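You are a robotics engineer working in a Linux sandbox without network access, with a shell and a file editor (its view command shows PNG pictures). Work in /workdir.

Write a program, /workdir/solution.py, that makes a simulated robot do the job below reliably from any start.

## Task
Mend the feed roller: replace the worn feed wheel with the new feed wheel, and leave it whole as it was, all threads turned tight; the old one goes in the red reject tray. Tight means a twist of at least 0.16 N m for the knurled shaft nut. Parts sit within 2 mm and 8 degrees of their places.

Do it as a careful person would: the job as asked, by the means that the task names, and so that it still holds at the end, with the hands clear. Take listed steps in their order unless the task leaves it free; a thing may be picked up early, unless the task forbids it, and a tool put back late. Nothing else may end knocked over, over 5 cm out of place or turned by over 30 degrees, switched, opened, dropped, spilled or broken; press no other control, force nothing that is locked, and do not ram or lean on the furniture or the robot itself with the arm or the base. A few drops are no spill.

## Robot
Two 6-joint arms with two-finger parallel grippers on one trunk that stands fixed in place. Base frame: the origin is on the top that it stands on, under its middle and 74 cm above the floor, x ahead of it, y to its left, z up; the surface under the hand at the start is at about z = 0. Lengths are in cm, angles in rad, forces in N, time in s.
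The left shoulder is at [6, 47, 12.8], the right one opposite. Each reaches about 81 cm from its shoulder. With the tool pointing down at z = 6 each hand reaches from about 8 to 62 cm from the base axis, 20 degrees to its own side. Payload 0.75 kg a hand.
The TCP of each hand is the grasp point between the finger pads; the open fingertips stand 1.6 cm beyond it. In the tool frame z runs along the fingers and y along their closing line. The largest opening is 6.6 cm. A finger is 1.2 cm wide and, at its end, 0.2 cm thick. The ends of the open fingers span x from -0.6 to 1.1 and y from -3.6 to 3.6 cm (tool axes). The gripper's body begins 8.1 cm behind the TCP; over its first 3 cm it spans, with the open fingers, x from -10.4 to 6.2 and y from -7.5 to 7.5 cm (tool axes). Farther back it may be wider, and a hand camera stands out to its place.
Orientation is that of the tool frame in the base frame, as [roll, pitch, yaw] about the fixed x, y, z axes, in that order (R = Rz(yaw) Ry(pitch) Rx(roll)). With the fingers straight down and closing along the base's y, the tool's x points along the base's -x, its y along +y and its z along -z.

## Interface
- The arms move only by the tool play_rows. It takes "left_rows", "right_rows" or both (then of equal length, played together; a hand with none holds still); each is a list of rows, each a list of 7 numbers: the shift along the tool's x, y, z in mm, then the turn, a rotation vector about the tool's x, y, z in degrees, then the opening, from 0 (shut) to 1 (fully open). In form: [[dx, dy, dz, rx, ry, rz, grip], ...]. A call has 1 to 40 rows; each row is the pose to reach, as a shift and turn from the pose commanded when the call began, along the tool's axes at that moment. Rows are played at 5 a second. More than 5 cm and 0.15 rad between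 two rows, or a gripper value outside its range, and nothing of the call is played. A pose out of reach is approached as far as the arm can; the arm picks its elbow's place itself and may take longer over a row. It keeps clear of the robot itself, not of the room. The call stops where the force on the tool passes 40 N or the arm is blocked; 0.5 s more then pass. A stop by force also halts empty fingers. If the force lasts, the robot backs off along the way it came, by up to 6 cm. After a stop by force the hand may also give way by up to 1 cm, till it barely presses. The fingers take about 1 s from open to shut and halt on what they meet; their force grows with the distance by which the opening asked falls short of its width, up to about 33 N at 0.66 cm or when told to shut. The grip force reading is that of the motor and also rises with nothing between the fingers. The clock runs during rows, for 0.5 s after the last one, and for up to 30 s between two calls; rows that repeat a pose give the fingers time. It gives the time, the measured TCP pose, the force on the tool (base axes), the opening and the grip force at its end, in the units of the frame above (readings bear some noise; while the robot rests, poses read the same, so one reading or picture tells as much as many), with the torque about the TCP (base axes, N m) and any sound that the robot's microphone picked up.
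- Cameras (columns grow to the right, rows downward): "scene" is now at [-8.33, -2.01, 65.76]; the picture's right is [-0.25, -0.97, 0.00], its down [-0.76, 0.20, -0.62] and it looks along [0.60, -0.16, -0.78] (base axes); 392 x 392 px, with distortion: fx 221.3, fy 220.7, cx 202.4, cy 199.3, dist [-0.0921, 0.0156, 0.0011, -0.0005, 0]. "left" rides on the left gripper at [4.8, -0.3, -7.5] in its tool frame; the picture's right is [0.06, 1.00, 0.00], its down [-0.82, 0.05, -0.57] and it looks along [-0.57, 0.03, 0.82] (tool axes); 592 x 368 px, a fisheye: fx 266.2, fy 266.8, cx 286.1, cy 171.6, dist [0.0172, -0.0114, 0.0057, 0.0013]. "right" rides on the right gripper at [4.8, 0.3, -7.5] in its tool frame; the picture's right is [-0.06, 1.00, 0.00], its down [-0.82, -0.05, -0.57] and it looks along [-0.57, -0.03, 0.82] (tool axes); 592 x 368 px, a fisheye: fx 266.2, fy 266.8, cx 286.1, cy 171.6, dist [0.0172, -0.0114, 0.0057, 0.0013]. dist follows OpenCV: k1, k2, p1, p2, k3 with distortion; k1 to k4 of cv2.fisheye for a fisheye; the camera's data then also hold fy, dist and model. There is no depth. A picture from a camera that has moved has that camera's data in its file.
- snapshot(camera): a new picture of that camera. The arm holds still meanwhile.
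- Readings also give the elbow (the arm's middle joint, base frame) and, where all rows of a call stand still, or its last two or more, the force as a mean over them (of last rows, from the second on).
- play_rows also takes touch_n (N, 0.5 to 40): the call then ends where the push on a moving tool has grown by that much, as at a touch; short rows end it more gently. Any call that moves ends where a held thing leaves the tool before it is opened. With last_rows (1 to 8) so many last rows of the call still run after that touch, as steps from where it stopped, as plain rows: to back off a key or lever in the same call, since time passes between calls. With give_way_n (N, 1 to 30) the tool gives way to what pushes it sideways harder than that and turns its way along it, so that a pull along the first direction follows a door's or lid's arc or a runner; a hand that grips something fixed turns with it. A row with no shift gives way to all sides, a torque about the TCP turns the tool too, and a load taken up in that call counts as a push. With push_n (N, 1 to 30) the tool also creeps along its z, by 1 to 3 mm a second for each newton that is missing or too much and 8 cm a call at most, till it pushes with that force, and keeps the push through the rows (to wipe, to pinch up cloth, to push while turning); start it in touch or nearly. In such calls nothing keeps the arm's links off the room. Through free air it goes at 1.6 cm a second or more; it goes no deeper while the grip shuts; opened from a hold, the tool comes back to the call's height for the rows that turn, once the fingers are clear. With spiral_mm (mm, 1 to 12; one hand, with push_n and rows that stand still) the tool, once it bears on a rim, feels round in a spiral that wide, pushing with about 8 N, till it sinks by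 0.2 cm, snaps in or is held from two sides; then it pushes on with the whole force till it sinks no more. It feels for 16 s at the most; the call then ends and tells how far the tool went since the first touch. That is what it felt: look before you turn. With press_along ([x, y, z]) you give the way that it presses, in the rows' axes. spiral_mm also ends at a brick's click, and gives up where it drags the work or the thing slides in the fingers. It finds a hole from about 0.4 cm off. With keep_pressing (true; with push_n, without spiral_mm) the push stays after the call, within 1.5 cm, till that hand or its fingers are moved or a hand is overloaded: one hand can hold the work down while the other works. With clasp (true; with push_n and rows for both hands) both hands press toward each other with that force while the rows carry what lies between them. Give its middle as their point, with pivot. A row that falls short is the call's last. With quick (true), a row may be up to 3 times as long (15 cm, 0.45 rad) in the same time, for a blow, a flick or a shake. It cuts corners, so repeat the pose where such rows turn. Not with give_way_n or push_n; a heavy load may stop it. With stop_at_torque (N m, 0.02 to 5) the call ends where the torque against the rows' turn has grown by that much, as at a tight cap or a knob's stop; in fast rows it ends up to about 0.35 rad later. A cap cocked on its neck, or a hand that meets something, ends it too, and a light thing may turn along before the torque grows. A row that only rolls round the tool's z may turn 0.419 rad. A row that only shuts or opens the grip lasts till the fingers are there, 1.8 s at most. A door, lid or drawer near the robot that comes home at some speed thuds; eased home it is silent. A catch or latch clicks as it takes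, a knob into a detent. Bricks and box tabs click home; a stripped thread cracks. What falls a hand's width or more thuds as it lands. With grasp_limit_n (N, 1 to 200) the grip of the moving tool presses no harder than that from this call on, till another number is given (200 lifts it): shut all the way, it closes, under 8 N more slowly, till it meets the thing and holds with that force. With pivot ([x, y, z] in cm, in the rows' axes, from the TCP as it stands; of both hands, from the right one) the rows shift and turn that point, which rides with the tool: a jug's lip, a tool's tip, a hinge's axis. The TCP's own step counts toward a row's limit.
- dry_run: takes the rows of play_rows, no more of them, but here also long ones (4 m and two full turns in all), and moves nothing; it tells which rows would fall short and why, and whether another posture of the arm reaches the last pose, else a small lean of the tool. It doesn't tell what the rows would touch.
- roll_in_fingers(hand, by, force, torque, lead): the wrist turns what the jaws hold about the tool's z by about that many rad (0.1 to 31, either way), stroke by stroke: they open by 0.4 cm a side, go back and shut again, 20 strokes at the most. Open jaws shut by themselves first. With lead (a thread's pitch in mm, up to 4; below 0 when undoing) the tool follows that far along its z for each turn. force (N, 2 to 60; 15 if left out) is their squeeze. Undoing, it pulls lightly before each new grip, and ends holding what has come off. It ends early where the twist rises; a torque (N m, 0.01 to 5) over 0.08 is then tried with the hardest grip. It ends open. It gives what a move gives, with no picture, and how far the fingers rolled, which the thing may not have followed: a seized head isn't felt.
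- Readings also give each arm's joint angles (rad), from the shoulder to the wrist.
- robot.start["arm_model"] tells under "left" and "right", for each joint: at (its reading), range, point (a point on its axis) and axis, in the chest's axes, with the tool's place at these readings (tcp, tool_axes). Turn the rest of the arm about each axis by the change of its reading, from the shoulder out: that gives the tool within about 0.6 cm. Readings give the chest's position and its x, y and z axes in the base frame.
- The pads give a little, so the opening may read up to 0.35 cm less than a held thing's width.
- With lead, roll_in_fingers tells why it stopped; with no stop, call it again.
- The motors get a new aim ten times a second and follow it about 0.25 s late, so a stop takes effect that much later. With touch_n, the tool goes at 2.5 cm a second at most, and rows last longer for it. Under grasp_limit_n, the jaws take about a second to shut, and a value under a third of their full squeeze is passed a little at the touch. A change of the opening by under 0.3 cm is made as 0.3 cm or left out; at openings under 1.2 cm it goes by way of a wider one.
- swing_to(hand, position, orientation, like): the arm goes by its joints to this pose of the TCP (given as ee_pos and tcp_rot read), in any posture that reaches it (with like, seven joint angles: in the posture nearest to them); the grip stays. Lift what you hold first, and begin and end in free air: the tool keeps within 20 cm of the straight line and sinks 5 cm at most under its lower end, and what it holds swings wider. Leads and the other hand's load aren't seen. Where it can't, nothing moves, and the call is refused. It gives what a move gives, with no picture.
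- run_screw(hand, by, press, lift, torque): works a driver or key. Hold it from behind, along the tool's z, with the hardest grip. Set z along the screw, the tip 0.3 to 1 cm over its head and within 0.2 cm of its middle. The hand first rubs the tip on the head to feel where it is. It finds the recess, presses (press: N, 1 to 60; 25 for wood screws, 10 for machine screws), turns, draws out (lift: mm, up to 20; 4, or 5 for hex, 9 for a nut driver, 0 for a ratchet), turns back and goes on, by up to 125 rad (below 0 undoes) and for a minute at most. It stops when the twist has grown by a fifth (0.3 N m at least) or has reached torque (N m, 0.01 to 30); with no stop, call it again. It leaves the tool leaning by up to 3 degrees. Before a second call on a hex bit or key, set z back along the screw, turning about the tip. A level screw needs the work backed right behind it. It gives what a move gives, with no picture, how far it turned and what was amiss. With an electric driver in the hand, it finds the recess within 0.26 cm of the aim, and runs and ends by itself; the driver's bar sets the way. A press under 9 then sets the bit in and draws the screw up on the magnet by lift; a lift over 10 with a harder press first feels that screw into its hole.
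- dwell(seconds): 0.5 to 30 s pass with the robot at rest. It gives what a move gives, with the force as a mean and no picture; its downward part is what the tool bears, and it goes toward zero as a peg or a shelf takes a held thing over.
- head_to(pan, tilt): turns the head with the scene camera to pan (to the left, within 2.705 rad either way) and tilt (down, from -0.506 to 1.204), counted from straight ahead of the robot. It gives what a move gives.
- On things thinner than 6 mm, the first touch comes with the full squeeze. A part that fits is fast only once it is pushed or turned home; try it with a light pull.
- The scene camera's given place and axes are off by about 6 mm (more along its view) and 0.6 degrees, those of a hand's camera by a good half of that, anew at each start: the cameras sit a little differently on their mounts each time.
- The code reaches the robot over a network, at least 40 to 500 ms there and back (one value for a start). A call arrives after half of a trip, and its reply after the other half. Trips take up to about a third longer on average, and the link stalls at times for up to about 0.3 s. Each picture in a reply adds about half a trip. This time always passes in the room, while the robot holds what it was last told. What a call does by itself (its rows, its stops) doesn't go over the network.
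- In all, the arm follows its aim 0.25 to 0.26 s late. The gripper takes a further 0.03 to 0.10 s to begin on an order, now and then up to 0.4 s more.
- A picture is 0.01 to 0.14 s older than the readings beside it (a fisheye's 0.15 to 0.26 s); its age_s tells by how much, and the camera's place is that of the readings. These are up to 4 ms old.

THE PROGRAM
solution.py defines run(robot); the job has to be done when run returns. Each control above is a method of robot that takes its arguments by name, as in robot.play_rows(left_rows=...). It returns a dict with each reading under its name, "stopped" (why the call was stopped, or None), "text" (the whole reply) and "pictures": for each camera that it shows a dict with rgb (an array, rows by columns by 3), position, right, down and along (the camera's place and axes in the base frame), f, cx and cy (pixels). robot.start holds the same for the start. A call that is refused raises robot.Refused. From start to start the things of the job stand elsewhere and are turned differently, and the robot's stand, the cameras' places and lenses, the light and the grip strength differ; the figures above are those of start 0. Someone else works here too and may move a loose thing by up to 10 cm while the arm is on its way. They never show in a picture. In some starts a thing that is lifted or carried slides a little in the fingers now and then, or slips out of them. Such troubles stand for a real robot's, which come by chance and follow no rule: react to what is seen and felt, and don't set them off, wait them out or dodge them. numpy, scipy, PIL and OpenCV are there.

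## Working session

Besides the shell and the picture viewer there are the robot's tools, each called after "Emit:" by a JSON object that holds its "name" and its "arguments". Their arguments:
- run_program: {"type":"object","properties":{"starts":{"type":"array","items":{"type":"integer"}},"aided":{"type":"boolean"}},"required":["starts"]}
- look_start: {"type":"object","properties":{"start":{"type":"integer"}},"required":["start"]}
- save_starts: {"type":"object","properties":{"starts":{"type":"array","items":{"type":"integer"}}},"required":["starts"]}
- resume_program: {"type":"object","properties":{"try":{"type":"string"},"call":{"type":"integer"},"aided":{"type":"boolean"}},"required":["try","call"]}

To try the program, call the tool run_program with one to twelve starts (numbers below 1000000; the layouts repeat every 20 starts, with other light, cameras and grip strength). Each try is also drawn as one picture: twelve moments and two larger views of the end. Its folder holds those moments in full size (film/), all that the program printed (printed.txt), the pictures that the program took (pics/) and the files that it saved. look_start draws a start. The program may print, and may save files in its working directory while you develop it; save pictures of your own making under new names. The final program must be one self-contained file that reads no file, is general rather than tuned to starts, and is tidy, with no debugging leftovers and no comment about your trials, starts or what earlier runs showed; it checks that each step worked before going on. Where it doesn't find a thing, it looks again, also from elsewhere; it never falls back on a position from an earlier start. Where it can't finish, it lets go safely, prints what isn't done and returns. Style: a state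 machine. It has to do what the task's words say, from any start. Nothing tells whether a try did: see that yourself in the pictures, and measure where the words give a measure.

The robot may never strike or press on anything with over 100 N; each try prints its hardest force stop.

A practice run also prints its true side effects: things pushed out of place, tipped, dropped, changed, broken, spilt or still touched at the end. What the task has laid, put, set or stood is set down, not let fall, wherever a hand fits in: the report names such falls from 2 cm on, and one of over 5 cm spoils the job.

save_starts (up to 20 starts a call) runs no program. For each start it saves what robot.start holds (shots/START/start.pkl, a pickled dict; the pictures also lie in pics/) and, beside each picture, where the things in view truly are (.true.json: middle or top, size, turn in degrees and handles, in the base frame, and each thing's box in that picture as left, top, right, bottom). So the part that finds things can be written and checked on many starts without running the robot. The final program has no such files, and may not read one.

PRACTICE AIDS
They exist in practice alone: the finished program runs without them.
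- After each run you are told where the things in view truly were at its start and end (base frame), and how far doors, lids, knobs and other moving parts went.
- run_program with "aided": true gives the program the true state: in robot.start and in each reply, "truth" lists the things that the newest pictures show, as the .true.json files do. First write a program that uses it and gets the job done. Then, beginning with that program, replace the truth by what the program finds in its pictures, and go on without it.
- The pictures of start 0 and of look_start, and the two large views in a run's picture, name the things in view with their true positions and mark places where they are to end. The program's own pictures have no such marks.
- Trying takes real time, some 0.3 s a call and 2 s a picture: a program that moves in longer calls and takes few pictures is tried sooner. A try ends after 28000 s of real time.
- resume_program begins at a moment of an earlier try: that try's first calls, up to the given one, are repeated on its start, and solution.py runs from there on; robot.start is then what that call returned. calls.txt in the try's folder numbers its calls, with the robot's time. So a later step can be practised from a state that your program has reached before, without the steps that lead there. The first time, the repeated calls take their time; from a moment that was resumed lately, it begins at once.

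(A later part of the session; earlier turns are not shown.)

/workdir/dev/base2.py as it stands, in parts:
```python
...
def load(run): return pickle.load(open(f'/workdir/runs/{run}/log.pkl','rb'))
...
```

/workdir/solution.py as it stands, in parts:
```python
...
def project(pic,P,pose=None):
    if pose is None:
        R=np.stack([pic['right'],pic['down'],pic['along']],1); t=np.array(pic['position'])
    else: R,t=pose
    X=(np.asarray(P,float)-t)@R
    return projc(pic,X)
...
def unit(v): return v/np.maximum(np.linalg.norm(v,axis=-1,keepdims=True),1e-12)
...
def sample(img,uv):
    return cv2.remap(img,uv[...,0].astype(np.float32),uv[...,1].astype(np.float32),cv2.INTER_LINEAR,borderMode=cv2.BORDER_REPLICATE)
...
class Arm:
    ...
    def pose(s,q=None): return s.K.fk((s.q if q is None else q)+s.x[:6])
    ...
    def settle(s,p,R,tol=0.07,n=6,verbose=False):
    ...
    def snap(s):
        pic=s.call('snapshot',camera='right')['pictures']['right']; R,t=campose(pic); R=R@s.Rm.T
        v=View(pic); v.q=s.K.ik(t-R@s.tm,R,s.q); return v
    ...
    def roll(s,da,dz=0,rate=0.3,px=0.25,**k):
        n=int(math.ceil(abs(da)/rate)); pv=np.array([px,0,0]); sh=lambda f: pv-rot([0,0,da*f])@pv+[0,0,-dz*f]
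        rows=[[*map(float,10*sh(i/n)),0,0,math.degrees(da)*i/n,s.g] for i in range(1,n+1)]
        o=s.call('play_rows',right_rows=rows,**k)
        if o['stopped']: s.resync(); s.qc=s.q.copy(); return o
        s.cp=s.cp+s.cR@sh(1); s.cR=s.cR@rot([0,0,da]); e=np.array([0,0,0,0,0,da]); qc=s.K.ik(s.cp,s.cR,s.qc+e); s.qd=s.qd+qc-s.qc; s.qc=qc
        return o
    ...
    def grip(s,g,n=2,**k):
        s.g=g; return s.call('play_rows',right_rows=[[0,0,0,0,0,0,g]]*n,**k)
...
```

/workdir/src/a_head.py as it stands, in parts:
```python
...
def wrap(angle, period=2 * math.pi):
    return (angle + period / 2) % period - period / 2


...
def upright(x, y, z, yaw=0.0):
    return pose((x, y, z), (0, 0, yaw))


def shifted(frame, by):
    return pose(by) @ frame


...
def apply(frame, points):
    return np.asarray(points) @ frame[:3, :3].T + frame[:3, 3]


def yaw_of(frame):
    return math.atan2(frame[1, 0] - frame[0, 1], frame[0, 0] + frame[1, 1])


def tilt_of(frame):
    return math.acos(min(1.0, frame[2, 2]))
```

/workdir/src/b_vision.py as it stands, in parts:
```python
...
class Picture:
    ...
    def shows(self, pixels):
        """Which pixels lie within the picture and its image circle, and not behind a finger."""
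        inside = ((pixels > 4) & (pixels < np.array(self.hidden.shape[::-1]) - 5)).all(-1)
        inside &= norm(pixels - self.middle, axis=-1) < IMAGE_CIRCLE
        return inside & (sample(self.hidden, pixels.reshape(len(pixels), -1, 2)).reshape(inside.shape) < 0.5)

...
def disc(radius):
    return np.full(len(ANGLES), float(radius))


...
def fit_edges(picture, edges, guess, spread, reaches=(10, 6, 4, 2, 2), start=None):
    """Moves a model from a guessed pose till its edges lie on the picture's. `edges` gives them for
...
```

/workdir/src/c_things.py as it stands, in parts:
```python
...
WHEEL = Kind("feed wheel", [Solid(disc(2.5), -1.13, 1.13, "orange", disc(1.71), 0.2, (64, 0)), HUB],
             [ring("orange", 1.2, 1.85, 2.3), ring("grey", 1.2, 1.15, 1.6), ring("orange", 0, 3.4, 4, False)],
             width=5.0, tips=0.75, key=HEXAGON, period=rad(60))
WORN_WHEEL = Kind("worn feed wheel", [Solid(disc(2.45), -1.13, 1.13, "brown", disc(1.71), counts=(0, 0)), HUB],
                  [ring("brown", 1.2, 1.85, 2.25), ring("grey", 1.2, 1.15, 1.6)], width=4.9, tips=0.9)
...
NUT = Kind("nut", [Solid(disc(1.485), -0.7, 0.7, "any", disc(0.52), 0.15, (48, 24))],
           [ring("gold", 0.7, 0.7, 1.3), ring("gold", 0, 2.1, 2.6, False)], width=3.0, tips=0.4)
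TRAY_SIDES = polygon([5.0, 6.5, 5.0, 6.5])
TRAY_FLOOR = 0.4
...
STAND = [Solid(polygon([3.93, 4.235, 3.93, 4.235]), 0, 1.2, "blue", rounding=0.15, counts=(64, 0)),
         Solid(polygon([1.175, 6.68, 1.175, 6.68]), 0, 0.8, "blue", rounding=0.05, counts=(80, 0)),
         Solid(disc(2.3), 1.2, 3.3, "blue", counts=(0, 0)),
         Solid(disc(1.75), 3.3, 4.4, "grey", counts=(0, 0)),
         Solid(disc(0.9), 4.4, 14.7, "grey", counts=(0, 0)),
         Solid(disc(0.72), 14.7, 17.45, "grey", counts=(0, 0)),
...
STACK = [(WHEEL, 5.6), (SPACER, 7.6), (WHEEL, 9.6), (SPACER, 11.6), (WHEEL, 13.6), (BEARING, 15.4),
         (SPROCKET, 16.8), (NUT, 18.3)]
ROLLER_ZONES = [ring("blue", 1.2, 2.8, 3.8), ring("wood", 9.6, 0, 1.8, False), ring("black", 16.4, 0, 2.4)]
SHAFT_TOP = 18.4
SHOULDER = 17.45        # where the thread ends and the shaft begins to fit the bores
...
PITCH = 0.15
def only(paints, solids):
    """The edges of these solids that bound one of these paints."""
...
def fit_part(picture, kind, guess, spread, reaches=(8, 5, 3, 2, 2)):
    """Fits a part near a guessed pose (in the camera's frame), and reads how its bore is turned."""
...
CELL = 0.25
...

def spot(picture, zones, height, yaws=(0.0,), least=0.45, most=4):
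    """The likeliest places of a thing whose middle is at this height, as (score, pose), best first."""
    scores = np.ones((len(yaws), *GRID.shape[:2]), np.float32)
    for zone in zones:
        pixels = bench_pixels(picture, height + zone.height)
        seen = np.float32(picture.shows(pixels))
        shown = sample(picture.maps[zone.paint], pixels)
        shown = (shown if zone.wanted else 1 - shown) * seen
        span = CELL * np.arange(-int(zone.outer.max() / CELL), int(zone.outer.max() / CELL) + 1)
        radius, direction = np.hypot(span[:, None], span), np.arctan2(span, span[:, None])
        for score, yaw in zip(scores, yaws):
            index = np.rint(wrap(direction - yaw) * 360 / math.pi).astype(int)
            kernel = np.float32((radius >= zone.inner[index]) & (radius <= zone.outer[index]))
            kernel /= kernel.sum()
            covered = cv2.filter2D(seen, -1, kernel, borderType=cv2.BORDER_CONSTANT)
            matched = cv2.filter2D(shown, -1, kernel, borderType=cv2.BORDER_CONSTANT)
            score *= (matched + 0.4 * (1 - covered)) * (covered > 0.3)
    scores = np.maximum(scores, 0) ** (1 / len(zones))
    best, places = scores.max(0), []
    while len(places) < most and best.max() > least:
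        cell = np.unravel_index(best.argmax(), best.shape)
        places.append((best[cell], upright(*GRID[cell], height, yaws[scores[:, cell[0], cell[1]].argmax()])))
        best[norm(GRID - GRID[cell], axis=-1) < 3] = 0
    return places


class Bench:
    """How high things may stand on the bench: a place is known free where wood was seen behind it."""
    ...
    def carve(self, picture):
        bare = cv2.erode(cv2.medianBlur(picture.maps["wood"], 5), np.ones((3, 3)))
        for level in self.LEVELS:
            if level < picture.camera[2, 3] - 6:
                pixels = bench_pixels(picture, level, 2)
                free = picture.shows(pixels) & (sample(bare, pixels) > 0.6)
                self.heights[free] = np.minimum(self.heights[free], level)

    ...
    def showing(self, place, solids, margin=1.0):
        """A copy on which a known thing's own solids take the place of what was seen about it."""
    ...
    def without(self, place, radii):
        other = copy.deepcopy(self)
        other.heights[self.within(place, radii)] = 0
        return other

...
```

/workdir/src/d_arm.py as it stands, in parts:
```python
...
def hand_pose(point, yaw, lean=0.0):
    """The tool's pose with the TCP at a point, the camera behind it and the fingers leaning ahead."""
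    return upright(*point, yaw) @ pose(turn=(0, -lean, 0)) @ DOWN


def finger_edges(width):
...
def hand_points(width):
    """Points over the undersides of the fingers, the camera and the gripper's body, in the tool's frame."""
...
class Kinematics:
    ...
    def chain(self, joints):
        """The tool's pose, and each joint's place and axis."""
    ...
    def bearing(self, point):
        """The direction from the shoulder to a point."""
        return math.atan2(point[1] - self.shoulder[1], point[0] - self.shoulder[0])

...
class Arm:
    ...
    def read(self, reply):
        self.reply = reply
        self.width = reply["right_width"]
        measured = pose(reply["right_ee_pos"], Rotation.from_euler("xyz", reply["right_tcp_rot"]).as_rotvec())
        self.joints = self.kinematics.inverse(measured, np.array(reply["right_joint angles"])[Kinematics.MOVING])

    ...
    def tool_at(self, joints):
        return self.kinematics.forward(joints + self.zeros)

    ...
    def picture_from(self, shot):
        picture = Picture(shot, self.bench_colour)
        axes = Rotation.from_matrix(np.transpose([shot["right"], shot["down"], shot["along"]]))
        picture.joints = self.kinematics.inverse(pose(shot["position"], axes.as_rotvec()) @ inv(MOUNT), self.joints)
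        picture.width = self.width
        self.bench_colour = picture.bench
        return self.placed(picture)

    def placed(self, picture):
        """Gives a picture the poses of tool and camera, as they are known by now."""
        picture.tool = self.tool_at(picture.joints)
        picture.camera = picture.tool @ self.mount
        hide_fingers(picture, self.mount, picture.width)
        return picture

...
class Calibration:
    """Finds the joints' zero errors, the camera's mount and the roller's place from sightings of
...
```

```bash
cd /workdir; python3 - <<'E'
s=open('src/c_things.py').read()
s=s.replace('''            score *= (matched + 0.4 * (1 - covered)) * (covered > 0.3)
    scores = np.maximum(scores, 0) ** (1 / len(zones))
    best, places''','''            score *= matched / np.maximum(covered, 0.6 if zone.wanted else 0.3)
    best, places''').replace('least=0.45','least=0.2')
open('src/c_things.py','w').write(s)
E
cat > src/f_job.py <<'E'
# ---------------------------------------------------------------- the job

CRUISE = 23.5           # the TCP's height at which a held part passes over the shaft


class Where(Enum):
    SHAFT = auto()
    HAND = auto()
    BENCH = auto()
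    TRAY = auto()


class State(Enum):
    FIND_ROLLER = auto()
    CALIBRATE = auto()
    SURVEY = auto()
    CHOOSE = auto()
    UNSCREW = auto()
    TAKE_OFF = auto()
    PARK = auto()
    DISCARD = auto()
    FETCH = auto()
    PUT_ON = auto()
    SCREW_ON = auto()
    INSPECT = auto()
    WITHDRAW = auto()
    DONE = auto()


class Stuck(Exception):
    """The job cannot go on."""


class Slipped(Exception):
    """The held part has left the fingers."""


@dataclass(eq=False)
class Part:
    kind: Kind
    seat: float             # the height of its middle on the shaft
    where: Where
    place: np.ndarray = None


class Job:
    def __init__(self, robot):
        self.arm = Arm(robot)
        self.calibration = Calibration(self.arm)
        self.bench = Bench()
        self.stack = [Part(kind, seat, Where.SHAFT) for kind, seat in STACK]
        self.worn = None
        self.tray = None
        self.part = None        # the part being dealt with
        self.hold = None        # its pose in the tool's frame while it is held
        self.pictures = [self.arm.picture_from(robot.start["pictures"]["right"])]
        self.state = State.FIND_ROLLER

    def run(self):
        while self.state is not State.DONE:
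            self.state = self.step()

    def step(self):
        return getattr(self, self.state.name.lower())()

    # ------------------------------------------------------------ what is known

    @property
    def roller(self):
        return self.calibration.roller

    @property
    def parts(self):
        return self.stack + [self.worn] * (self.worn is not None)

    def roller_solids(self):
        return STAND + [solid.raised(part.seat) for part in self.parts if part.where is Where.SHAFT
                        for solid in part.kind.solids]

    def on_shaft(self, height, yaw=0.0):
        return self.roller @ upright(0, 0, height, yaw)

    def look(self):
        picture = self.arm.look()
        self.bench.carve(picture)
        return picture

    def surroundings(self):
        """The bench with the known things on it."""
        bench = self.bench.showing(self.roller, self.roller_solids())
        if self.tray is not None:
            bench = bench.showing(self.tray, TRAY.solids)
        for part in self.parts:
            if part.where is Where.BENCH and part.place is not None:
                bench = bench.showing(part.place, part.kind.solids)
        return bench

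    # ------------------------------------------------------------ seeing

    def sight_roller(self, picture, reaches):
        """Fits the roller in a picture and takes the fit into the calibration."""
        guess, spread = inv(picture.camera) @ self.roller, np.array([1, 1, 1, 0.03, 0.03, 0.04]) * reaches[0] / 16
        fit = fit_edges(picture, only(("blue", "orange"), self.roller_solids()), guess, spread, reaches)
        fit = fit_edges(picture, only(("blue", "orange", "any"), self.roller_solids()), guess, spread, (2, 2), fit.pose)
        dev('sight', picture, fit, guess)
        if fit.support > 0.4 and fit.count > 30:
            self.calibration.add(fit, picture.joints)
            self.arm.placed(picture)
            return True
        return False

    def sight_fingers(self, picture):
        bare = copy.copy(picture)
        bare.hidden = 0 * picture.hidden
        fit = fit_edges(bare, finger_edges(picture.width), inv(self.arm.mount), (0.35, 0.35, 0.45, 0.006, 0.006, 0.006),
                        (24, 20, 14, 8, 5, 3, 2))
        if fit.support > 0.75:
            self.calibration.add(fit)
            self.arm.placed(picture)

    def fit_lying(self, picture, kind, guess):
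        """The pose of a thing that lies flat near a guessed one, or None."""
        distance = norm(guess[:3, 3] - picture.camera[:3, 3])
        fit = fit_part(picture, kind, inv(picture.camera) @ guess, (0.6, 0.6, 0.004 * distance + 0.05, 0.008, 0.008),
                       (10, 7, 4, 3, 2, 2))
        dev('lying', picture, fit, kind)
        if fit.support < 0.6 or fit.count < 25:
            return None
        found = picture.camera @ fit.pose
        return upright(*found[:3, 3], yaw_of(found))

    def find_lying(self, picture, kind, level=0.0):
        """The poses of all things of a kind that a picture shows lying flat."""
        yaws = np.arange(0, math.pi, rad(15)) if kind is TRAY else (0.0,)
        found = [self.fit_lying(picture, kind, guess) for _, guess in spot(picture, kind.zones, level + kind.half, yaws)]
        return [place for place in found if place is not None]

    def measure_hold(self, picture):
        """Finds the part's pose in the fingers anew."""
        kind = self.part.kind
        fit = fit_part(picture, kind, inv(self.arm.mount) @ self.hold, (0.3, 0.3, 0.3, 0.03, 0.03))
        dev('hold', picture, fit, kind)
        if fit.support > 0.5:
            self.hold = self.arm.mount @ fit.pose
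        return fit.support > 0.5

    # ------------------------------------------------------------ moving

    def move(self, *poses, **options):
        done = self.arm.move(*poses, **options)
        self.check_held()
        return done

    def check_held(self):
        if self.hold is not None and self.arm.width < self.part.kind.width - 0.6:
            raise Slipped

    def overhead(self, tool, height=CRUISE):
        """The pose at a height over another, drawn toward the shoulder as far as reach demands."""
        raised = shifted(tool, max(0.0, height - tool[2, 3]) * UP)
        inward = unit((self.arm.kinematics.shoulder - tool[:3, 3]) * (1, 1, 0))
        for _ in range(25):
            if self.arm.kinematics.reach(raised) is not None:
                break
            raised = shifted(raised, inward)
        return raised

    def travel(self, target, opening=None, **options):
        """Goes up, across and down to a pose."""
        if not self.move(self.overhead(self.arm.tool_at(self.arm.goal)), self.overhead(target), target,
                         opening=opening, **options):
            raise Stuck("the arm was stopped on its way: " + str(self.arm.reply["stopped"]))

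    def room(self, gauge, tool, width):
        """How far hand and forearm stay clear at a pose and on their way down to it."""
        if self.arm.kinematics.reach(tool) is None:
            return -math.inf
        top, hand, points = self.overhead(tool), hand_points(width), []
        for share in (0.0, 0.33, 0.66, 1.0) if norm(top[:2, 3] - tool[:2, 3]) > 0.1 else (0.0,):
            points.append(apply(shifted(tool, share * (top - tool)[:3, 3]), hand))
        elbow, wrist = self.arm.kinematics.chain(self.arm.kinematics.reach(tool))[1][[2, 4]]
        side = unit(np.cross(elbow - wrist, UP))
        points.append([wrist + share * (elbow - wrist) + across * side - 3.2 * UP
                       for share in np.linspace(0, 0.6, 16) for across in np.linspace(-3, 3, 7)])
        return gauge(np.vstack(points))

    def grasp_at(self, kind, place, yaw, lean=0.0):
        tips = place[:3, 3] + (kind.tips - kind.half + 0.6 * math.sin(lean)) * UP
        return hand_pose(tips, yaw, lean) @ pose((-PAD, 0, -TIP))

    def opening_for(self, kind):
        return min(1.0, (kind.width + 1.6) / FULL_OPENING)

    def plan_grasp(self, kind, place, bench):
        """The yaw and lean with which the hand has the most room about a part."""
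        gauge, ahead = bench.gauge(), self.arm.kinematics.bearing(place[:3, 3])
        width, best = self.opening_for(kind) * FULL_OPENING, (-math.inf, 0.0, 0.0)
        for lean in np.radians([0, 10, 20, 30]):
            for turn in np.radians(np.arange(-150, 151, 15)):
                cost = 0.25 * abs(turn) + 3 * lean
                if 2 - cost > best[0] and (lean == 0 or abs(turn) < 1.1):
                    room = self.room(gauge, self.grasp_at(kind, place, ahead + turn, lean), width)
                    best = max(best, (room - cost, ahead + turn, lean))
        dev('plan', kind.name, best)
        if best[0] < -1.5:
            raise Stuck(f"the hand has no room to take the {kind.name}")
        return best[1:]

    def close_on(self, place):
        """Shuts the fingers, and tells whether they hold the part."""
        kind = self.part.kind
        self.arm.grip(0.0)
        if abs(self.arm.width - kind.width + 0.12) > 0.3:
            return False
        self.hold = inv(self.arm.tool) @ place
        self.part.where = Where.HAND
        return True

    def release(self, where, opening=None):
        self.part.place = self.arm.tool @ self.hold
        self.part.where, self.hold = where, None
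        self.arm.grip(opening or self.opening_for(self.part.kind))

    def carrying(self, place):
        """The tool's pose that brings the held part to a place."""
        return place @ inv(self.hold)

    def held_at(self, point, heading):
        """The upright pose of the held part at a point, when the hand has this yaw."""
        place = upright(*point)
        return upright(*point, heading - yaw_of(self.carrying(place) @ DOWN))

    # ------------------------------------------------------------ states

    def overview_poses(self, rounds):
        shoulder = self.arm.kinematics.shoulder
        views = [(30, 35, -75, 0), (30, 55, 75, 0), (22, 45, 0, 0), (41, 45, 0, 5),
                 (38, 20, 0, 0), (38, 68, 0, 0), (42, 35, -60, 0), (42, 55, 60, 0)]
        return [hand_pose((shoulder[0] + radius * math.cos(rad(bearing)), shoulder[1] + radius * math.sin(rad(bearing)), 32),
                          rad(bearing + turn), rad(lean)) for radius, bearing, turn, lean in views[4 * rounds:4 * rounds + 4]]

    def find_roller(self):
        """Looks over the bench, and finds the roller in the picture that shows it best."""
        self.sight_fingers(self.pictures[0])
        edges = only(("blue", "orange"), self.roller_solids())
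        for rounds in range(2):
            for view in self.overview_poses(rounds):
                self.travel(view, opening=1.0)
                self.pictures.append(self.arm.look())
                self.sight_fingers(self.pictures[-1])
            fits = [(fit_edges(picture, edges, inv(picture.camera) @ place @ upright(0, 0, 0, yaw),
                               (1.5, 1.5, 1.5, 0.05, 0.05, 0.2), (14, 10, 6, 4, 2, 2)), picture)
                    for picture in self.pictures for _, place in spot(picture, ROLLER_ZONES, 0, least=0.1, most=2)
                    for yaw in np.radians(np.arange(-90, 90, 30))]
            fits = [(fit, picture) for fit, picture in fits if fit.support > 0.4 and fit.count > 35]
            if fits:
                fit, picture = max(fits, key=lambda entry: entry[0].count * entry[0].support)
                found = picture.camera @ fit.pose
                self.calibration.origin = upright(*found[:2, 3], 0, wrap(yaw_of(found), math.pi))
                fit.pose = fit.pose @ upright(0, 0, 0, yaw_of(self.calibration.origin) - yaw_of(found))
                self.calibration.add(fit, picture.joints)
                return State.CALIBRATE
        raise Stuck("the feed roller was not found")

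    def calibrate(self):
        """Sights the roller from several sides, and sees which of its wheels is the worn one."""
        ahead, seen = self.arm.kinematics.bearing(self.roller[:3, 3]), []
        for back, height, turn in [(7, 26, 55), (8, 19, 0), (3, 27, 0), (7, 24, -85), (9, 18, -45), (7, 26, -45), (2, 24, -35)]:
            yaw = ahead + rad(turn)
            point = self.roller[:3, 3] + (-back * math.cos(yaw), -back * math.sin(yaw), height)
            self.travel(hand_pose(point, yaw))
            picture = self.arm.look()
            self.pictures.append(picture)
            if self.sight_roller(picture, (24, 16, 10, 6, 3, 2) if len(seen) < 3 else (10, 6, 3, 2)):
                seen.append(picture)
        if len(seen) < 5:
            raise Stuck("the feed roller could not be measured")
        wheels = [part for part in self.stack if part.kind is WHEEL]
        orange = [np.mean([self.tread_shown(picture, part.seat, "orange") for picture in seen]) for part in wheels]
        dev('orange', orange)
        place = wheels[int(np.argmin(orange))]
        if min(orange) > 0.5 * np.median(orange):
            raise Stuck("no wheel on the roller looks worn")
        self.worn = Part(WORN_WHEEL, place.seat, Where.SHAFT)
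        place.where = Where.BENCH
        return State.SURVEY

    def tread_shown(self, picture, seat, paint):
        """How much of a paint the near side of a wheel's seat shows."""
        eye = self.arm.placed(picture).camera[:3, 3] - self.roller[:3, 3]
        around = math.atan2(eye[1], eye[0]) + np.linspace(-0.6, 0.6, 9)
        points = self.roller[:3, 3] + np.stack([2.45 * np.cos(around), 2.45 * np.sin(around), np.full(9, seat - 0.2)], 1)
        return sample(picture.maps[paint], picture.project(apply(inv(picture.camera), points))[None]).mean()

    def survey(self):
        """Maps the bench, and finds the new wheel and the tray."""
        spare = next(part for part in self.stack if part.where is Where.BENCH)
        for picture in self.pictures:
            self.bench.carve(self.arm.placed(picture))
            if spare.place is None:
                spare.place = next(iter(self.find_lying(picture, WHEEL)), None)
            if self.tray is None:
                self.tray = next(iter(self.find_lying(picture, TRAY)), None)
        self.pictures = []
        dev('survey', spare.place, self.tray)
        if spare.place is None or self.tray is None:
            raise Stuck("the new wheel or the tray was not found")
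        return State.CHOOSE

    def choose(self):
        """Picks the next part to deal with."""
        if self.worn.where is Where.SHAFT:
            self.part = max((part for part in self.parts if part.where is Where.SHAFT), key=lambda part: part.seat)
            return State.UNSCREW if self.part.kind is NUT else State.TAKE_OFF
        self.part = next((part for part in self.stack if part.where is not Where.SHAFT), None)
        return State.INSPECT if self.part is None else State.FETCH

    def nut_grasp(self, height, turn):
        """The pose that has the nut on the wrist's axis, with the wrist turned from its middle."""
        point = self.roller[:3, 3] + (height - NUT.half + NUT.tips + TIP) * UP
        return hand_pose(point, self.arm.kinematics.bearing(point) + turn)

    def unscrew(self):
        """Undoes the nut stroke by stroke, till it follows a light pull."""
        arm, height, stroke = self.arm, self.part.seat, 5.0
        self.travel(shifted(self.nut_grasp(height, -stroke / 2), 2.5 * UP), opening=self.opening_for(NUT))
        for strokes in range(1, 13):
            self.move(self.nut_grasp(height, -stroke / 2), stride=0.6)
            arm.settle()
            if not self.close_on(self.on_shaft(height)):
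                raise Stuck("the nut could not be gripped")
            arm.roll(-stroke, rate=0.3)
            dev('stroke', strokes)
            height += PITCH * stroke / (2 * math.pi)
            if height - NUT.half > SHAFT_TOP - 0.35:
                before = arm.tool
                self.move(shifted(arm.tool_at(arm.goal), 0.6 * UP), stride=0.15)
                dev('pull', (arm.tool - before)[:3, 3])
                if arm.tool[2, 3] - before[2, 3] > 0.4:
                    self.move(shifted(arm.tool_at(arm.goal), 1.5 * UP), stride=0.5)
                    return State.PARK
                self.move(shifted(arm.tool_at(arm.goal), -0.6 * UP))
            self.release(Where.SHAFT)
            arm.roll(stroke, rate=0.4)
        raise Stuck("the nut did not come off")

    def take_off(self):
        """Lifts the topmost part off the shaft."""
        part, kind = self.part, self.part.kind
        place = self.on_shaft(part.seat)
        grasp = self.grasp_at(kind, place, self.arm.kinematics.bearing(place[:3, 3]) - rad(40))
        self.travel(shifted(grasp, (SHAFT_TOP + TIP + 1.5 - grasp[2, 3]) * UP), opening=self.opening_for(kind))
        self.move(grasp, stride=0.8)
        self.arm.settle(0.08)
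        if not self.close_on(place):
            raise Stuck(f"the {kind.name} could not be gripped")
        picture = self.look()
        self.measure_hold(picture)
        if not self.move(shifted(grasp, (SHAFT_TOP + 1 + kind.half - part.seat) * UP), stride=0.5):
            raise Stuck(f"the {kind.name} did not come off")
        return State.DISCARD if part is self.worn else State.PARK

    def plan_parking(self):
        """A free place near the roller where the hand can set the part down and take it up again."""
        kind, bench = self.part.kind, self.surroundings()
        gauge, shoulder = bench.gauge(), self.arm.kinematics.shoulder
        clear = ndimage.distance_transform_edt(bench.heights < 1) * 2 * CELL
        reach = norm(bench.cells - shoulder[:2], axis=-1)
        cost = norm(bench.cells - self.roller[:2, 3], axis=-1) + 4 * np.maximum(0, 6.5 - clear)
        cost[(clear < 4) | (reach < 22) | (reach > 50)] = math.inf
        cost[1::3], cost[2::3], cost[:, 1::3], cost[:, 2::3] = (math.inf,) * 4
        for index in np.argsort(cost, axis=None)[:min(200, np.isfinite(cost).sum())]:
            point = (*bench.cells.reshape(-1, 2)[index], kind.half)
            for turn in np.radians([0, -30, 30, -60, 60]):
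                place = self.held_at(point, self.arm.kinematics.bearing(point) + turn)
                if self.room(gauge, self.carrying(place), self.opening_for(kind) * FULL_OPENING) >= 1.9:
                    return place
        raise Stuck(f"there is no free place for the {kind.name}")

    def set_down(self, tool):
        """Lowers the held part till it stands."""
        self.move(shifted(tool, 1.2 * UP), stride=1.2)
        self.move(shifted(tool, -0.5 * UP), stride=0.25, touch_n=3.0)
        dev('set', (self.arm.tool - tool)[:3, 3])

    def park(self):
        """Sets the held part down on a free place of the bench."""
        part = self.part
        place = self.plan_parking()
        self.travel(shifted(self.carrying(place), 7 * UP))
        self.measure_hold(self.look())
        place = self.held_at(place[:3, 3], yaw_of(self.arm.tool @ DOWN))
        self.set_down(self.carrying(place))
        self.release(Where.BENCH)
        self.move(shifted(self.arm.tool_at(self.arm.goal), 6 * UP), stride=1.5)
        found = self.fit_lying(self.look(), part.kind, upright(*part.place[:2, 3], part.kind.half, yaw_of(part.place)))
        part.place = part.place if found is None else found
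        return State.CHOOSE

    def plan_discard(self):
        """The tool's pose that stands the worn wheel on the tray's floor, as level as reach allows."""
        bench = self.surroundings().without(self.tray, TRAY_SIDES - 0.5)
        gauge, best = bench.gauge(), (-math.inf, None)
        for lean in np.radians([0, 8, 16, 22, 28, 34, 40]):
            for along in (0, -1.5, 1.5):
                point = apply(self.tray, (0, along, 0))
                for turn in np.radians([0, -20, 20, -40, 40, -60, 60, -90, 90]):
                    cost = 2.5 * lean + 0.2 * abs(turn) + 0.1 * abs(along)
                    if 2 - cost <= best[0]:
                        continue
                    tool = hand_pose(point, self.arm.kinematics.bearing(point) + turn, lean)
                    wheel = tool @ self.hold
                    lowest = WORN_WHEEL.radius * math.sin(tilt_of(wheel)) + WORN_WHEEL.half * math.cos(tilt_of(wheel))
                    tool = shifted(tool, np.r_[point[:2], TRAY_FLOOR + lowest] - wheel[:3, 3])
                    room = self.room(gauge, tool, WORN_WHEEL.width + 0.8)
                    if room - cost > best[0]:
                        best = (room - cost, tool)
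        dev('plan', 'tray', best)
        if best[0] < -2.5:
            raise Stuck("the hand cannot get into the tray")
        return best[1]

    def discard(self):
        """Sets the worn wheel down in the tray."""
        tool = self.plan_discard()
        self.travel(self.overhead(tool, tool[2, 3] + 9))
        picture = self.look()
        found = self.fit_lying(picture, TRAY, self.tray)
        self.move(shifted(tool, 4 * UP))
        self.set_down(tool)
        self.release(Where.TRAY, (WORN_WHEEL.width + 0.8) / FULL_OPENING)
        self.move(shifted(tool, 4 * UP), self.overhead(tool, tool[2, 3] + 9), stride=1.5)
        dev('tray', self.find_lying(self.look(), WORN_WHEEL, TRAY_FLOOR))
        return State.CHOOSE

    def fetch(self):
        """Takes the next part up from the bench."""
        part, kind = self.part, self.part.kind
        yaw, lean = self.plan_grasp(kind, part.place, self.surroundings().without(part.place, disc(kind.radius + 1)))
        grasp = self.grasp_at(kind, part.place, yaw, lean)
        self.travel(self.overhead(grasp, grasp[2, 3] + 6), opening=self.opening_for(kind))
        found = self.fit_lying(self.look(), kind, part.place)
        if found is None:
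            raise Stuck(f"the {kind.name} is gone")
        part.place = found
        grasp = self.grasp_at(kind, part.place, yaw, lean)
        self.move(shifted(grasp, 3 * UP), grasp, stride=0.8)
        self.arm.settle(0.08)
        if not self.close_on(part.place):
            raise Stuck(f"the {kind.name} could not be gripped")
        self.move(shifted(grasp, 3 * UP), stride=1.0)
        self.measure_hold(self.look())
        return State.SCREW_ON if kind is NUT else State.PUT_ON

    def lined_up(self, height):
        """The held part's pose on the shaft's axis, turned so that it fits and the hand looks at the shaft well."""
        point, period = self.on_shaft(height)[:3, 3], self.part.kind.period
        place = self.held_at(point, self.arm.kinematics.bearing(point) - rad(25))
        return place @ upright(0, 0, 0, wrap(yaw_of(self.roller) - yaw_of(place), period) if period else 0)

    def put_on(self):
        """Lowers the held part down the shaft onto its seat."""
        part, kind, arm = self.part, self.part.kind, self.arm
        self.travel(self.carrying(self.lined_up(SHAFT_TOP + 1.5 + kind.half)))
        picture = self.look()
        self.measure_hold(picture)
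        self.sight_roller(picture, (4, 3, 2))
        place = self.lined_up(0)
        at = lambda height: self.carrying(shifted(place, height * UP))
        self.move(at(SHAFT_TOP + 0.7 + kind.half), at(SHOULDER + 0.5 + kind.half), stride=0.4)
        arm.settle(0.04)
        dev('over')
        for attempt in range(3):
            self.move(at(part.seat - 0.3), stride=0.25, touch_n=5.0)
            dev('down')
            if (arm.tool @ self.hold)[2, 3] < part.seat + 0.25:
                break
        else:
            self.look()
            raise Stuck(f"the {kind.name} does not go on")
        self.release(Where.SHAFT)
        self.move(self.overhead(arm.tool_at(arm.goal)), stride=1.2)
        return State.CHOOSE

    def screw_on(self):
        raise Stuck("not written")


def run(robot):
    Job(robot).run()
E
cat > dev/z_dev.py <<'E'


# ================= development harness (not part of the final program)
import pickle as _pk, sys as _s, types as _t, time as _time, traceback as _tb
np.set_printoptions(precision=2, suppress=True, linewidth=200)
_J = {}
def _truth(job, kind, near):
    T = _J.get('truth') or []
    key = {'nut': 'shaft nut', 'worn feed wheel': 'worn', 'reject tray': 'reject tray'}.get(kind.name, kind.name)
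    c = [t for t in T if key in t['name'] and 'centre' in t and (kind is WORN_WHEEL or 'worn' not in t['name'])]
    if not c or 'base' not in _J: return ''
    rel = inv(job.roller) @ near
    t = min(c, key=lambda t: norm(np.array(t['centre']) - _J['base'] - rel[:3, 3]))
    return f"err {rel[:3,3] - (np.array(t['centre']) - _J['base'])} yawerr {math.degrees(wrap(yaw_of(rel) - rad(t['yaw'] + 90), kind.period)) if kind.period else 0:.1f} ttilt {t['tilt']}"
def dev(tag, *a):
    job = _J['job']; arm = job.arm; r = arm.reply; n = _J['n']
    if tag == 'sight':
        p, f, g = a; _J['dbg'].append((n, tag, p.debug if hasattr(p, 'debug') else None)); print(n, tag, f'{f.support:.2f} {f.count}', 'tip', apply(inv(g) @ f.pose, (0, 0, 18)) - (0, 0, 18))
    elif tag in ('lying', 'hold'):
        p, f, k = a; W = p.camera @ f.pose; rel = inv(job.roller) @ W; _J['dbg'].append((n, tag, p.debug if hasattr(p, 'debug') else None))
        print(n, tag, k.name, f'{f.support:.2f} {f.count}', rel[:3, 3], f'yaw {math.degrees(yaw_of(rel)):.1f}', 'tilt', np.degrees(rel[:2, 2]), ('H ' + str((arm.mount @ f.pose)[:3, 3])) if tag == 'hold' else '', _truth(job, k, W))
    else:
        s = ''
        if job.hold is not None:
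            W = arm.tool @ job.hold; rel = inv(job.roller) @ W
            s = f"part {rel[:3,3]} yaw {math.degrees(yaw_of(rel)):.1f} F {r['right_wrist_force']} Mz {r['right_moment'][2]} w {r['right_width']} {(r['stopped'] or '')[:60]} {r.get('sound','')} " + _truth(job, job.part.kind, W)
        print(n, tag, *[x[:3, 3] if isinstance(x, np.ndarray) and x.shape == (4, 4) else x for x in a], s)
class _Rec:
    def __init__(s, robot): s._r = robot; s.start = robot.start; s.Refused = robot.Refused
    def __getattr__(s, name):
        def f(**k):
            o = getattr(s._r, name)(**k); _J['n'] += 1
            if 'truth' in o: _J['truth'] = o['truth']
            job = _J.get('job'); ex = {}
            if job is not None: ex = dict(state=job.state.name, part=job.part and job.part.kind.name, hold=job.hold, zeros=job.arm.zeros.copy(), mount=job.arm.mount, roller=job.roller, goal=job.arm.goal.copy(), command=job.arm.command.copy(), width=job.arm.width, joints=job.arm.joints.copy())
            _J['log'].append((_J['n'], name, k, {x: y for x, y in o.items() if x != 'text' or o.get('stopped')}, ex)); return o
        return f
class _Pick(_pk.Pickler):
    def persistent_id(s, o):
        if isinstance(o, Kind): return [k for k, v in globals().items() if v is o][0]
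        if isinstance(o, _Rec): return 'robot'
        if isinstance(o, (State, Where)): return f'{type(o).__name__}.{o.name}'
class _Unpick(_pk.Unpickler):
    def persistent_load(s, i): return _J['rec'] if i == 'robot' else eval(i)
def run(robot):
    rec = _Rec(robot); _J.update(n=0, log=[], dbg=[], rec=rec, truth=robot.start.get('truth')); _J.pop('job', None); _J.pop('base', None); t0 = _time.time()
    if RESUME:
        job, _J['n'], b = _Unpick(open(f'/workdir/runs/{RESUME[0]}/ck_{RESUME[1]}.pkl', 'rb')).load()
        if b is not None: _J['base'] = b
    else:
        job = Job(rec)
    _J['job'] = job; inner = Job.step
    def step(self):
        if 'base' not in _J:
            for t in _J.get('truth') or []:
                if 'shaft nut' in t['name'] and 'centre' in t: _J['base'] = np.r_[t['centre'][:2], 0]
        with open(f"ck_{_J['n']}.pkl", 'wb') as f:
            if not self.pictures: _Pick(f).dump((self, _J['n'], _J.get('base')))
        print(f"== {_J['n']} {self.state.name} {self.part.kind.name if self.part else ''} t={self.arm.reply['time']} real={_time.time() - t0:.0f}")
        if self.state.name == 'SURVEY': print('   cal', self.calibration.values.round(3).tolist())
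        if STOP and STOP(self): return State.DONE
        return inner(self)
    Job.step = step
    try:
        (EXPERIMENT or Job.run)(job)
    except Exception:
        print(_tb.format_exc()[-900:])
    finally:
        Job.step = inner
        _pk.dump((_J['log'], _J['dbg']), open('log.pkl', 'wb')); cv2.imwrite('bench.png', np.uint8(255 - 9 * job.bench.heights))
RESUME = None; STOP = None; EXPERIMENT = None
_m = _t.ModuleType('sol'); _m.__dict__.update(globals()); _s.modules['sol'] = _m
for _v in list(globals().values()):
    if isinstance(_v, type) and _v.__module__ == __name__: _v.__module__ = 'sol'
E
cat > dev/mk.sh <<'E'
#!/bin/bash
# mk.sh [extra python lines or file]
cd /workdir; cat src/[a-y]_*.py dev/z_dev.py > solution.py
if [ -f "$1" ]; then cat "$1" >> solution.py; else echo "$1" >> solution.py; fi
python3 -c "import ast;ast.parse(open('solution.py').read())"
E
dev/mk.sh ""; head -5 runs/014_start0/calls.txt
```

```text
1 1.8 s play_rows
2 3.0 s dwell
3 3.1 s snapshot
4 5.1 s play_rows
5 6.2 s dwell
```

Emit:
{"name": "run_program", "arguments": {"starts": [0], "aided": true}}

```text
start 0: the program ran to its end; ended at 241 s after 135 calls; force stops 0; side effects: none; picture: runs/015_start0/film.png
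truly, at the start (base frame, cm): feed wheel middle [39.6, -14.5, 5.6], turned -90.0 degrees; wheel spacer middle [39.6, -14.5, 7.6], turned -90.0 degrees; feed wheel middle [31.3, -21.6, 1.2], turned 110.0 degrees; wheel spacer middle [39.6, -14.5, 11.6], turned -90.0 degrees; feed wheel middle [39.6, -14.5, 13.6], turned -90.0 degrees; ball bearing middle [39.6, -14.5, 15.4], turned -90.0 degrees; chain sprocket middle [39.6, -14.5, 16.8], turned -90.0 degrees; knurled shaft nut middle [39.6, -14.5, 18.3], turned -90.0 degrees; worn feed wheel middle [39.6, -14.5, 9.6], turned -90.0 degrees; red reject tray top [50.6, -0.5, 0.4], turned -90.0 degrees; rail thumb nut middle [28.6, 41.5, 2.7], turned -90.0 degrees; terminal rail middle [34.1, 39.0, 3.1], turned -90.0 degrees; rail thumb nut middle [28.6, 36.5, 2.7], turned -90.0 degrees; housing end plate middle [40.6, 39.0, 3.4], turned -90.0 degrees; cable grommet middle [23.9, 34.0, 2.7], turned -90.0 degrees; housing parts board middle [35.1, 39.0, 1.3], turned -90.0 degrees
truly, at the end (base frame, cm): feed wheel middle [39.6, -14.5, 5.6], turned -90.0 degrees; wheel spacer middle [39.6, -14.5, 7.6], turned -90.0 degrees; feed wheel middle [31.3, -21.6, 1.2], turned 110.0 degrees; wheel spacer middle [39.6, -14.5, 11.6], turned -90.0 degrees; feed wheel middle [39.6, -14.5, 13.6], turned -90.0 degrees; ball bearing middle [39.6, -14.5, 15.4], turned -90.0 degrees; chain sprocket middle [26.7, -12.8, 0.8], turned -11.0 degrees; knurled shaft nut middle [31.3, -5.0, 0.7], turned -45.0 degrees; worn feed wheel middle [39.6, -14.5, 9.6], turned -90.0 degrees; red reject tray top [50.6, -0.5, 0.4], turned -90.0 degrees; reject tray middle [50.6, -0.5, 1.5], turned -90.0 degrees; housing front flange middle [26.1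, 17.5, 1.7], turned to -0.0 degrees (shut 0.0, open 110.0); rail thumb nut middle [28.6, 41.5, 2.7], turned -90.0 degrees; housing blank middle [33.1, 17.5, 1.9], turned -90.0 degrees; terminal rail middle [34.1, 39.0, 3.1], turned -90.0 degrees; rail thumb nut middle [28.6, 36.5, 2.7], turned -90.0 degrees
truly, parts that move: housing front flange turns from 0 (shut) to 110 (open) degrees: -0 at the start, -0 to -0 on the way, -0 at the end; housing rear flange turns from 0 (shut) to 110 (open) degrees: -0 at the start, -0 to -0 on the way, -0 at the end
Mz -0.05 w 2.82   err [ 0.17 -0.02  0.03] yawerr 0.0 ttilt 0
90 pull [0.01 0.01 0.01] part [ 0.17 -0.01 19.04] yaw -73.9 F [-2.4, -2.8, -6.9] Mz -0.03 w 2.82   err [ 0.17 -0.01  0.04] yawerr 0.0 ttilt 0
99 stroke 7 part [ 0.1  -0.01 19.07] yaw -74.3 F [0.2, -1.4, 1.8] Mz -0.05 w 2.91   err [ 0.1  -0.01 -0.03] yawerr 0.0 ttilt 1
100 pull [-0.1   0.01  0.23] part [-0.01 -0.01 19.3 ] yaw -73.8 F [-3.9, -4.4, -3.2] Mz -0.02 w 2.91   err [ 0.19 -0.01 -0.  ] yawerr 0.0 ttilt 1
108 stroke 8 part [ 0.1  -0.07 19.18] yaw -74.3 F [0.2, 0.6, 2.6] Mz 0.01 w 2.82   err [ 0.1  -0.07  0.08] yawerr 0.0 ttilt 0
109 pull [-0.06 -0.06  0.5 ] part [ 0.04 -0.13 19.68] yaw -73.9 F [-4.0, -3.2, -3.2] Mz -0.05 w 2.82   err [ 0.14 -0.03  0.08] yawerr 0.0 ttilt 0
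== 110 PARK nut t=199.6 real=159
113 hold nut 0.87 41 [-8.23  9.58  7.71] yaw -141.5 tilt [ 0.34 -1.48] H [-0.14  0.01  1.42] err [ 0.17 -0.02 -0.09] yawerr 0.0 ttilt 1
115 set [0.05 0.02 0.01] part [-8.17  9.41  0.71] yaw -141.4 F [0.8, 0.5, -0.2] Mz -0.01 w 2.82 stopped in row 7 (right hand): the force on the tool changed  err [ 0.13 -0.09  0.01] yawerr 0.0 ttilt 2
119 lying nut 0.56 30 [-8.16  9.51  0.65] yaw -141.4 tilt [-0.    0.01]  err [ 0.14  0.01 -0.05] yawerr 0.0 ttilt 0
== 119 CHOOSE nut t=214.0 real=173
== 119 TAKE_OFF sprocket t=214.0 real=173
129 hold sprocket 0.71 70 [ 0.1  -0.07 16.73] yaw 2.2 tilt [ 0.59 -0.21] H [0.24 0.   1.47] err [ 0.1  -0.07 -0.07] yawerr 2.2 ttilt 0
== 130 PARK sprocket t=231.8 real=184
134 hold sprocket 0.09 8 [-12.79   1.66   8.26] yaw 106.7 tilt [0.27 0.26] H [ 0.31 -0.12  1.36] err [ 0.11 -0.04  7.46] yawerr 27.7 ttilt 0
Traceback (most recent call last):
  File "solution.py", line 1336, in run
    (EXPERIMENT or Job.run)(job)
    ~~~~~~~~~~~~~~~~~~~~~~~^^^^^
  File "solution.py", line 842, in run
    self.state = self.step()
                 ~~~~~~~~~^^
  File "solution.py", line 1333, in step
    return inner(self)
  File "solution.py", line 845, in step
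    return getattr(self, self.state.name.lower())()
           ~~~~~~~~~~~~~~~~~~~~~~~~~~~~~~~~~~~~~~^^
  File "solution.py", line 1174, in park
    self.set_down(self.carrying(place))
    ~~~~~~~~~~~~~^^^^^^^^^^^^^^^^^^^^^^
  File "solution.py", line 1163, in set_down
    self.move(shifted(tool, 1.2 * UP), stride=1.2)
    ~~~~~~~~~^^^^^^^^^^^^^^^^^^^^^^^^^^^^^^^^^^^^^
  File "solution.py", line 932, in move
    self.check_held()
    ~~~~~~~~~~~~~~~^^
  File "solution.py", line 937, in check_held
    raise Slipped
sol.Slipped
```

```bash
cd /workdir; head -34 runs/015_start0/printed.txt | cut -c1-220; cat > dev/lg.py <<'E'
import sys,pickle
L,D=pickle.load(open(f'/workdir/runs/{sys.argv[1]}/log.pkl','rb')); a,b=int(sys.argv[2]),int(sys.argv[3]); key=sys.argv[4] if len(sys.argv)>4 else None
for n,name,k,o,ex in L:
    if a<=n<=b:
        tr=[(t['centre'],t['yaw'],t['tilt']) for t in o.get('truth',[]) if key and key in t['name'] and 'centre' in t]
        print(n,name,len(k.get('right_rows',[])),{x:y for x,y in k.items() if x not in('right_rows','camera','seconds')},o.get('time'),o.get('right_ee_pos'),o.get('right_wrist_force'),o.get('right_moment'),o.get('right_width'),o.get('right_finger_force'),(o.get('stopped') or '')[:200],{x:y for x,y in o.items() if not x.startswith(('left','right','chest','head','time','text','truth','pictures','stopped'))} or '',tr or '')
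E
python3 dev/lg.py 015_start0 126 135 sprocket; ls runs/015_start0/pics | tr '\n' ' '; wc -l solution.py
```

```text
== 0 FIND_ROLLER  t=0.0 real=0
== 12 CALIBRATE  t=21.9 real=26
15 sight 0.82 95 tip [-0.11 -0.51 -0.2 ]
18 sight 0.62 103 tip [-0.12  0.11 -0.12]
21 sight 0.60 77 tip [ 0.1  -0.09 -0.02]
24 sight 0.69 104 tip [-0.13  0.16  0.06]
28 sight 0.66 144 tip [-0.03 -0.01 -0.02]
31 sight 0.66 82 tip [-0.17  0.02  0.18]
34 sight 0.75 100 tip [-0.09 -0.03  0.22]
34 orange [np.float32(0.72966224), np.float32(0.06871773), np.float32(0.9702346)] 
== 34 SURVEY  t=68.2 real=61
   cal [0.001, 0.005, -0.006, -0.037, 0.017, -0.035, 0.095, 0.008, -0.415, -0.008, 0.005, 0.003, 0.961, -1.363, 0.021]
34 lying feed wheel 0.99 94 [-8.43 -7.01  1.18] yaw 20.8 tilt [-0.02 -0.  ]  err [-0.13  0.09 -0.02] yawerr 0.8 ttilt 0
34 lying reject tray 0.94 17 [10.45 16.45  1.64] yaw -179.1 tilt [-0.02  0.  ]  err [-0.55  2.45  0.14] yawerr 0.0 ttilt 0
34 lying reject tray 0.91 21 [10.65 13.7   1.45] yaw 0.3 tilt [0.01 0.  ]  err [-0.35 -0.3  -0.05] yawerr 0.0 ttilt 0
34 lying reject tray 0.10 4 [12.51 16.74  1.51] yaw -105.2 tilt [0. 0.]  err [1.51 2.74 0.01] yawerr 0.0 ttilt 0
34 lying reject tray 0.68 13 [10.56 19.26  1.48] yaw 1.0 tilt [0.01 0.  ]  err [-0.44  5.26 -0.02] yawerr 0.0 ttilt 0
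34 lying reject tray 0.90 37 [10.56 14.01  1.37] yaw -180.0 tilt [0.01 0.08]  err [-0.44  0.01 -0.13] yawerr 0.0 ttilt 0
34 lying reject tray 0.35 16 [10.46 18.43  1.48] yaw 0.2 tilt [0.01 0.01]  err [-0.54  4.43 -0.02] yawerr 0.0 ttilt 0
34 lying reject tray 0.14 11 [12.48 13.52  1.47] yaw 27.3 tilt [0.   0.02]  err [ 1.48 -0.48 -0.03] yawerr 0.0 ttilt 0
34 lying reject tray 0.11 7 [ 8.13 16.73  1.49] yaw 73.3 tilt [-0.01 -0.  ]  err [-2.87  2.73 -0.01] yawerr 0.0 ttilt 0
34 survey [ 31.24 -21.89   1.18] [50.31 -0.94  1.37] 
== 34 CHOOSE  t=68.2 real=66
== 34 UNSCREW nut t=68.2 real=66
42 stroke 1 part [ 0.14  0.   18.43] yaw -74.5 F [-2.6, -2.6, 5.7] Mz -0.06 w 2.85   err [0.14 0.   0.03] yawerr 0.0 ttilt 0
53 stroke 2 part [ 0.15 -0.02 18.5 ] yaw -74.2 F [-1.2, -0.8, 6.6] Mz 0.0 w 2.88   err [ 0.15 -0.02 -0.  ] yawerr 0.0 ttilt 0
64 stroke 3 part [ 0.13 -0.02 18.65] yaw -74.6 F [1.6, -0.7, -0.2] Mz -0.03 w 2.88   err [ 0.13 -0.02  0.05] yawerr 0.0 ttilt 0
71 stroke 4 part [ 0.13 -0.02 18.72] yaw -74.3 F [0.3, -1.0, 4.7] Mz -0.02 w 2.85   err [ 0.13 -0.02 -0.08] yawerr 0.0 ttilt 0
72 pull [0.02 0.01 0.02] part [ 0.14 -0.02 18.74] yaw -73.4 F [-2.8, -4.4, -8.5] Mz 0.02 w 2.85   err [ 0.14 -0.02 -0.06] yawerr 0.0 ttilt 0
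79 stroke 5 part [ 0.12 -0.02 18.9 ] yaw -74.2 F [2.0, 0.1, 1.5] Mz -0.03 w 2.88   err [ 0.12 -0.02 -0.  ] yawerr 0.0 ttilt 0
80 pull [-0.01 -0.    0.01] part [ 0.1  -0.02 18.91] yaw -73.9 F [-0.5, -2.1, -9.3] Mz -0.04 w 2.88   err [ 0.1  -0.02  0.01] yawerr 0.0 ttilt 0
89 stroke 6 part [ 0.17 -0.02 19.03] yaw -74.2 F [-0.7, -0.5, 0.4] Mz -0.05 w 2.82   err [ 0.17 -0.02  0.03] yawerr 0.0 ttilt 0
90 pull [0.01 0.01 0.01] part [ 0.17 -0.01 19.04] yaw -73.9 F [-2.4, -2.8, -6.9] Mz -0.03 w 2.82   err [ 0.17 -0.01  0.04] yawerr 0.0 ttilt 0
99 stroke 7 part [ 0.1  -0.01 19.07] yaw -74.3 F [0.2, -1.4, 1.8] Mz -0.05 w 2.91   err [ 0.1  -0.01 -0.03] yawerr 0.0 ttilt 1
126 play_rows 1 {} 226.6 [39.61, -14.24, 18.45] [-0.7, 0.8, 1.7] [0.0, 0.11, 0.04] 4.61 0.1   [([39.6, -14.5, 16.8], -90.0, 0)]
127 play_rows 2 {} 228.1 [39.68, -14.38, 18.29] [-2.6, -2.3, -0.4] [0.08, -0.11, -0.02] 2.88 33.4   [([39.6, -14.5, 16.8], -90.0, 0)]
128 dwell 0 {} 229.2 [39.68, -14.38, 18.29] [-1.4, -1.8, 0.5] [0.06, -0.12, 0.01] 2.88 32.9   [([39.6, -14.5, 16.8], -90.0, 0)]
129 snapshot 0 {} None None None None None None  {'taken': ''} [([39.6, -14.5, 16.8], -90.0, 0)]
130 play_rows 7 {} 231.8 [39.53, -14.45, 21.9] [-3.7, -4.2, -3.8] [0.06, -0.07, 0.0] 2.88 32.8   [([39.4, -14.6, 20.4], -90.0, 1)]
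131 play_rows 21 {} 237.0 [26.33, -12.43, 9.79] [-0.2, 1.5, 2.4] [-0.03, 0.03, 0.01] 2.91 0.2   [([26.6, -12.8, 3.2], -9.0, 0)]
132 dwell 0 {} 238.2 [26.31, -12.46, 9.71] [-0.1, 0.3, 1.6] [-0.04, 0.01, 0.0] 0.0 25.9   [([26.7, -12.8, 0.8], -11.0, 0)]
133 dwell 0 {} 239.3 [26.3, -12.47, 9.68] [-0.5, 0.4, 0.7] [-0.08, 0.05, 0.02] 0.0 25.9   [([26.7, -12.8, 0.8], -11.0, 0)]
134 snapshot 0 {} None None None None None None  {'taken': ''} [([26.7, -12.8, 0.8], -11.0, 0)]
135 play_rows 5 {} 240.5 [26.34, -12.47, 9.41] [0.3, 0.1, 1.9] [-0.09, 0.06, 0.03] 0.0 25.9 stopped in row 1 (right hand): the held thing left the tool; the commanded pose is now the measured one  [([26.7, -12.8, 0.8], -11.0, 0)]
000_left.json 000_left.png 000_right.json 000_right.png 000_scene.json 000_scene.png 003_right.json 003_right.png 007_right.json 007_right.png 011_right.json 011_right.png 015_right.json 015_right.png 019_right.json 019_right.png 023_right.json 023_right.png 027_right.json 027_right.png 031_right.json 031_right.png 036_right.json 036_right.png 040_right.json 040_right.png 043_right.json 043_right.png 138_right.json 138_right.png 145_right.json 145_right.png 156_right.json 156_right.png 162_right.json 162_right.png 1346 solution.py
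```

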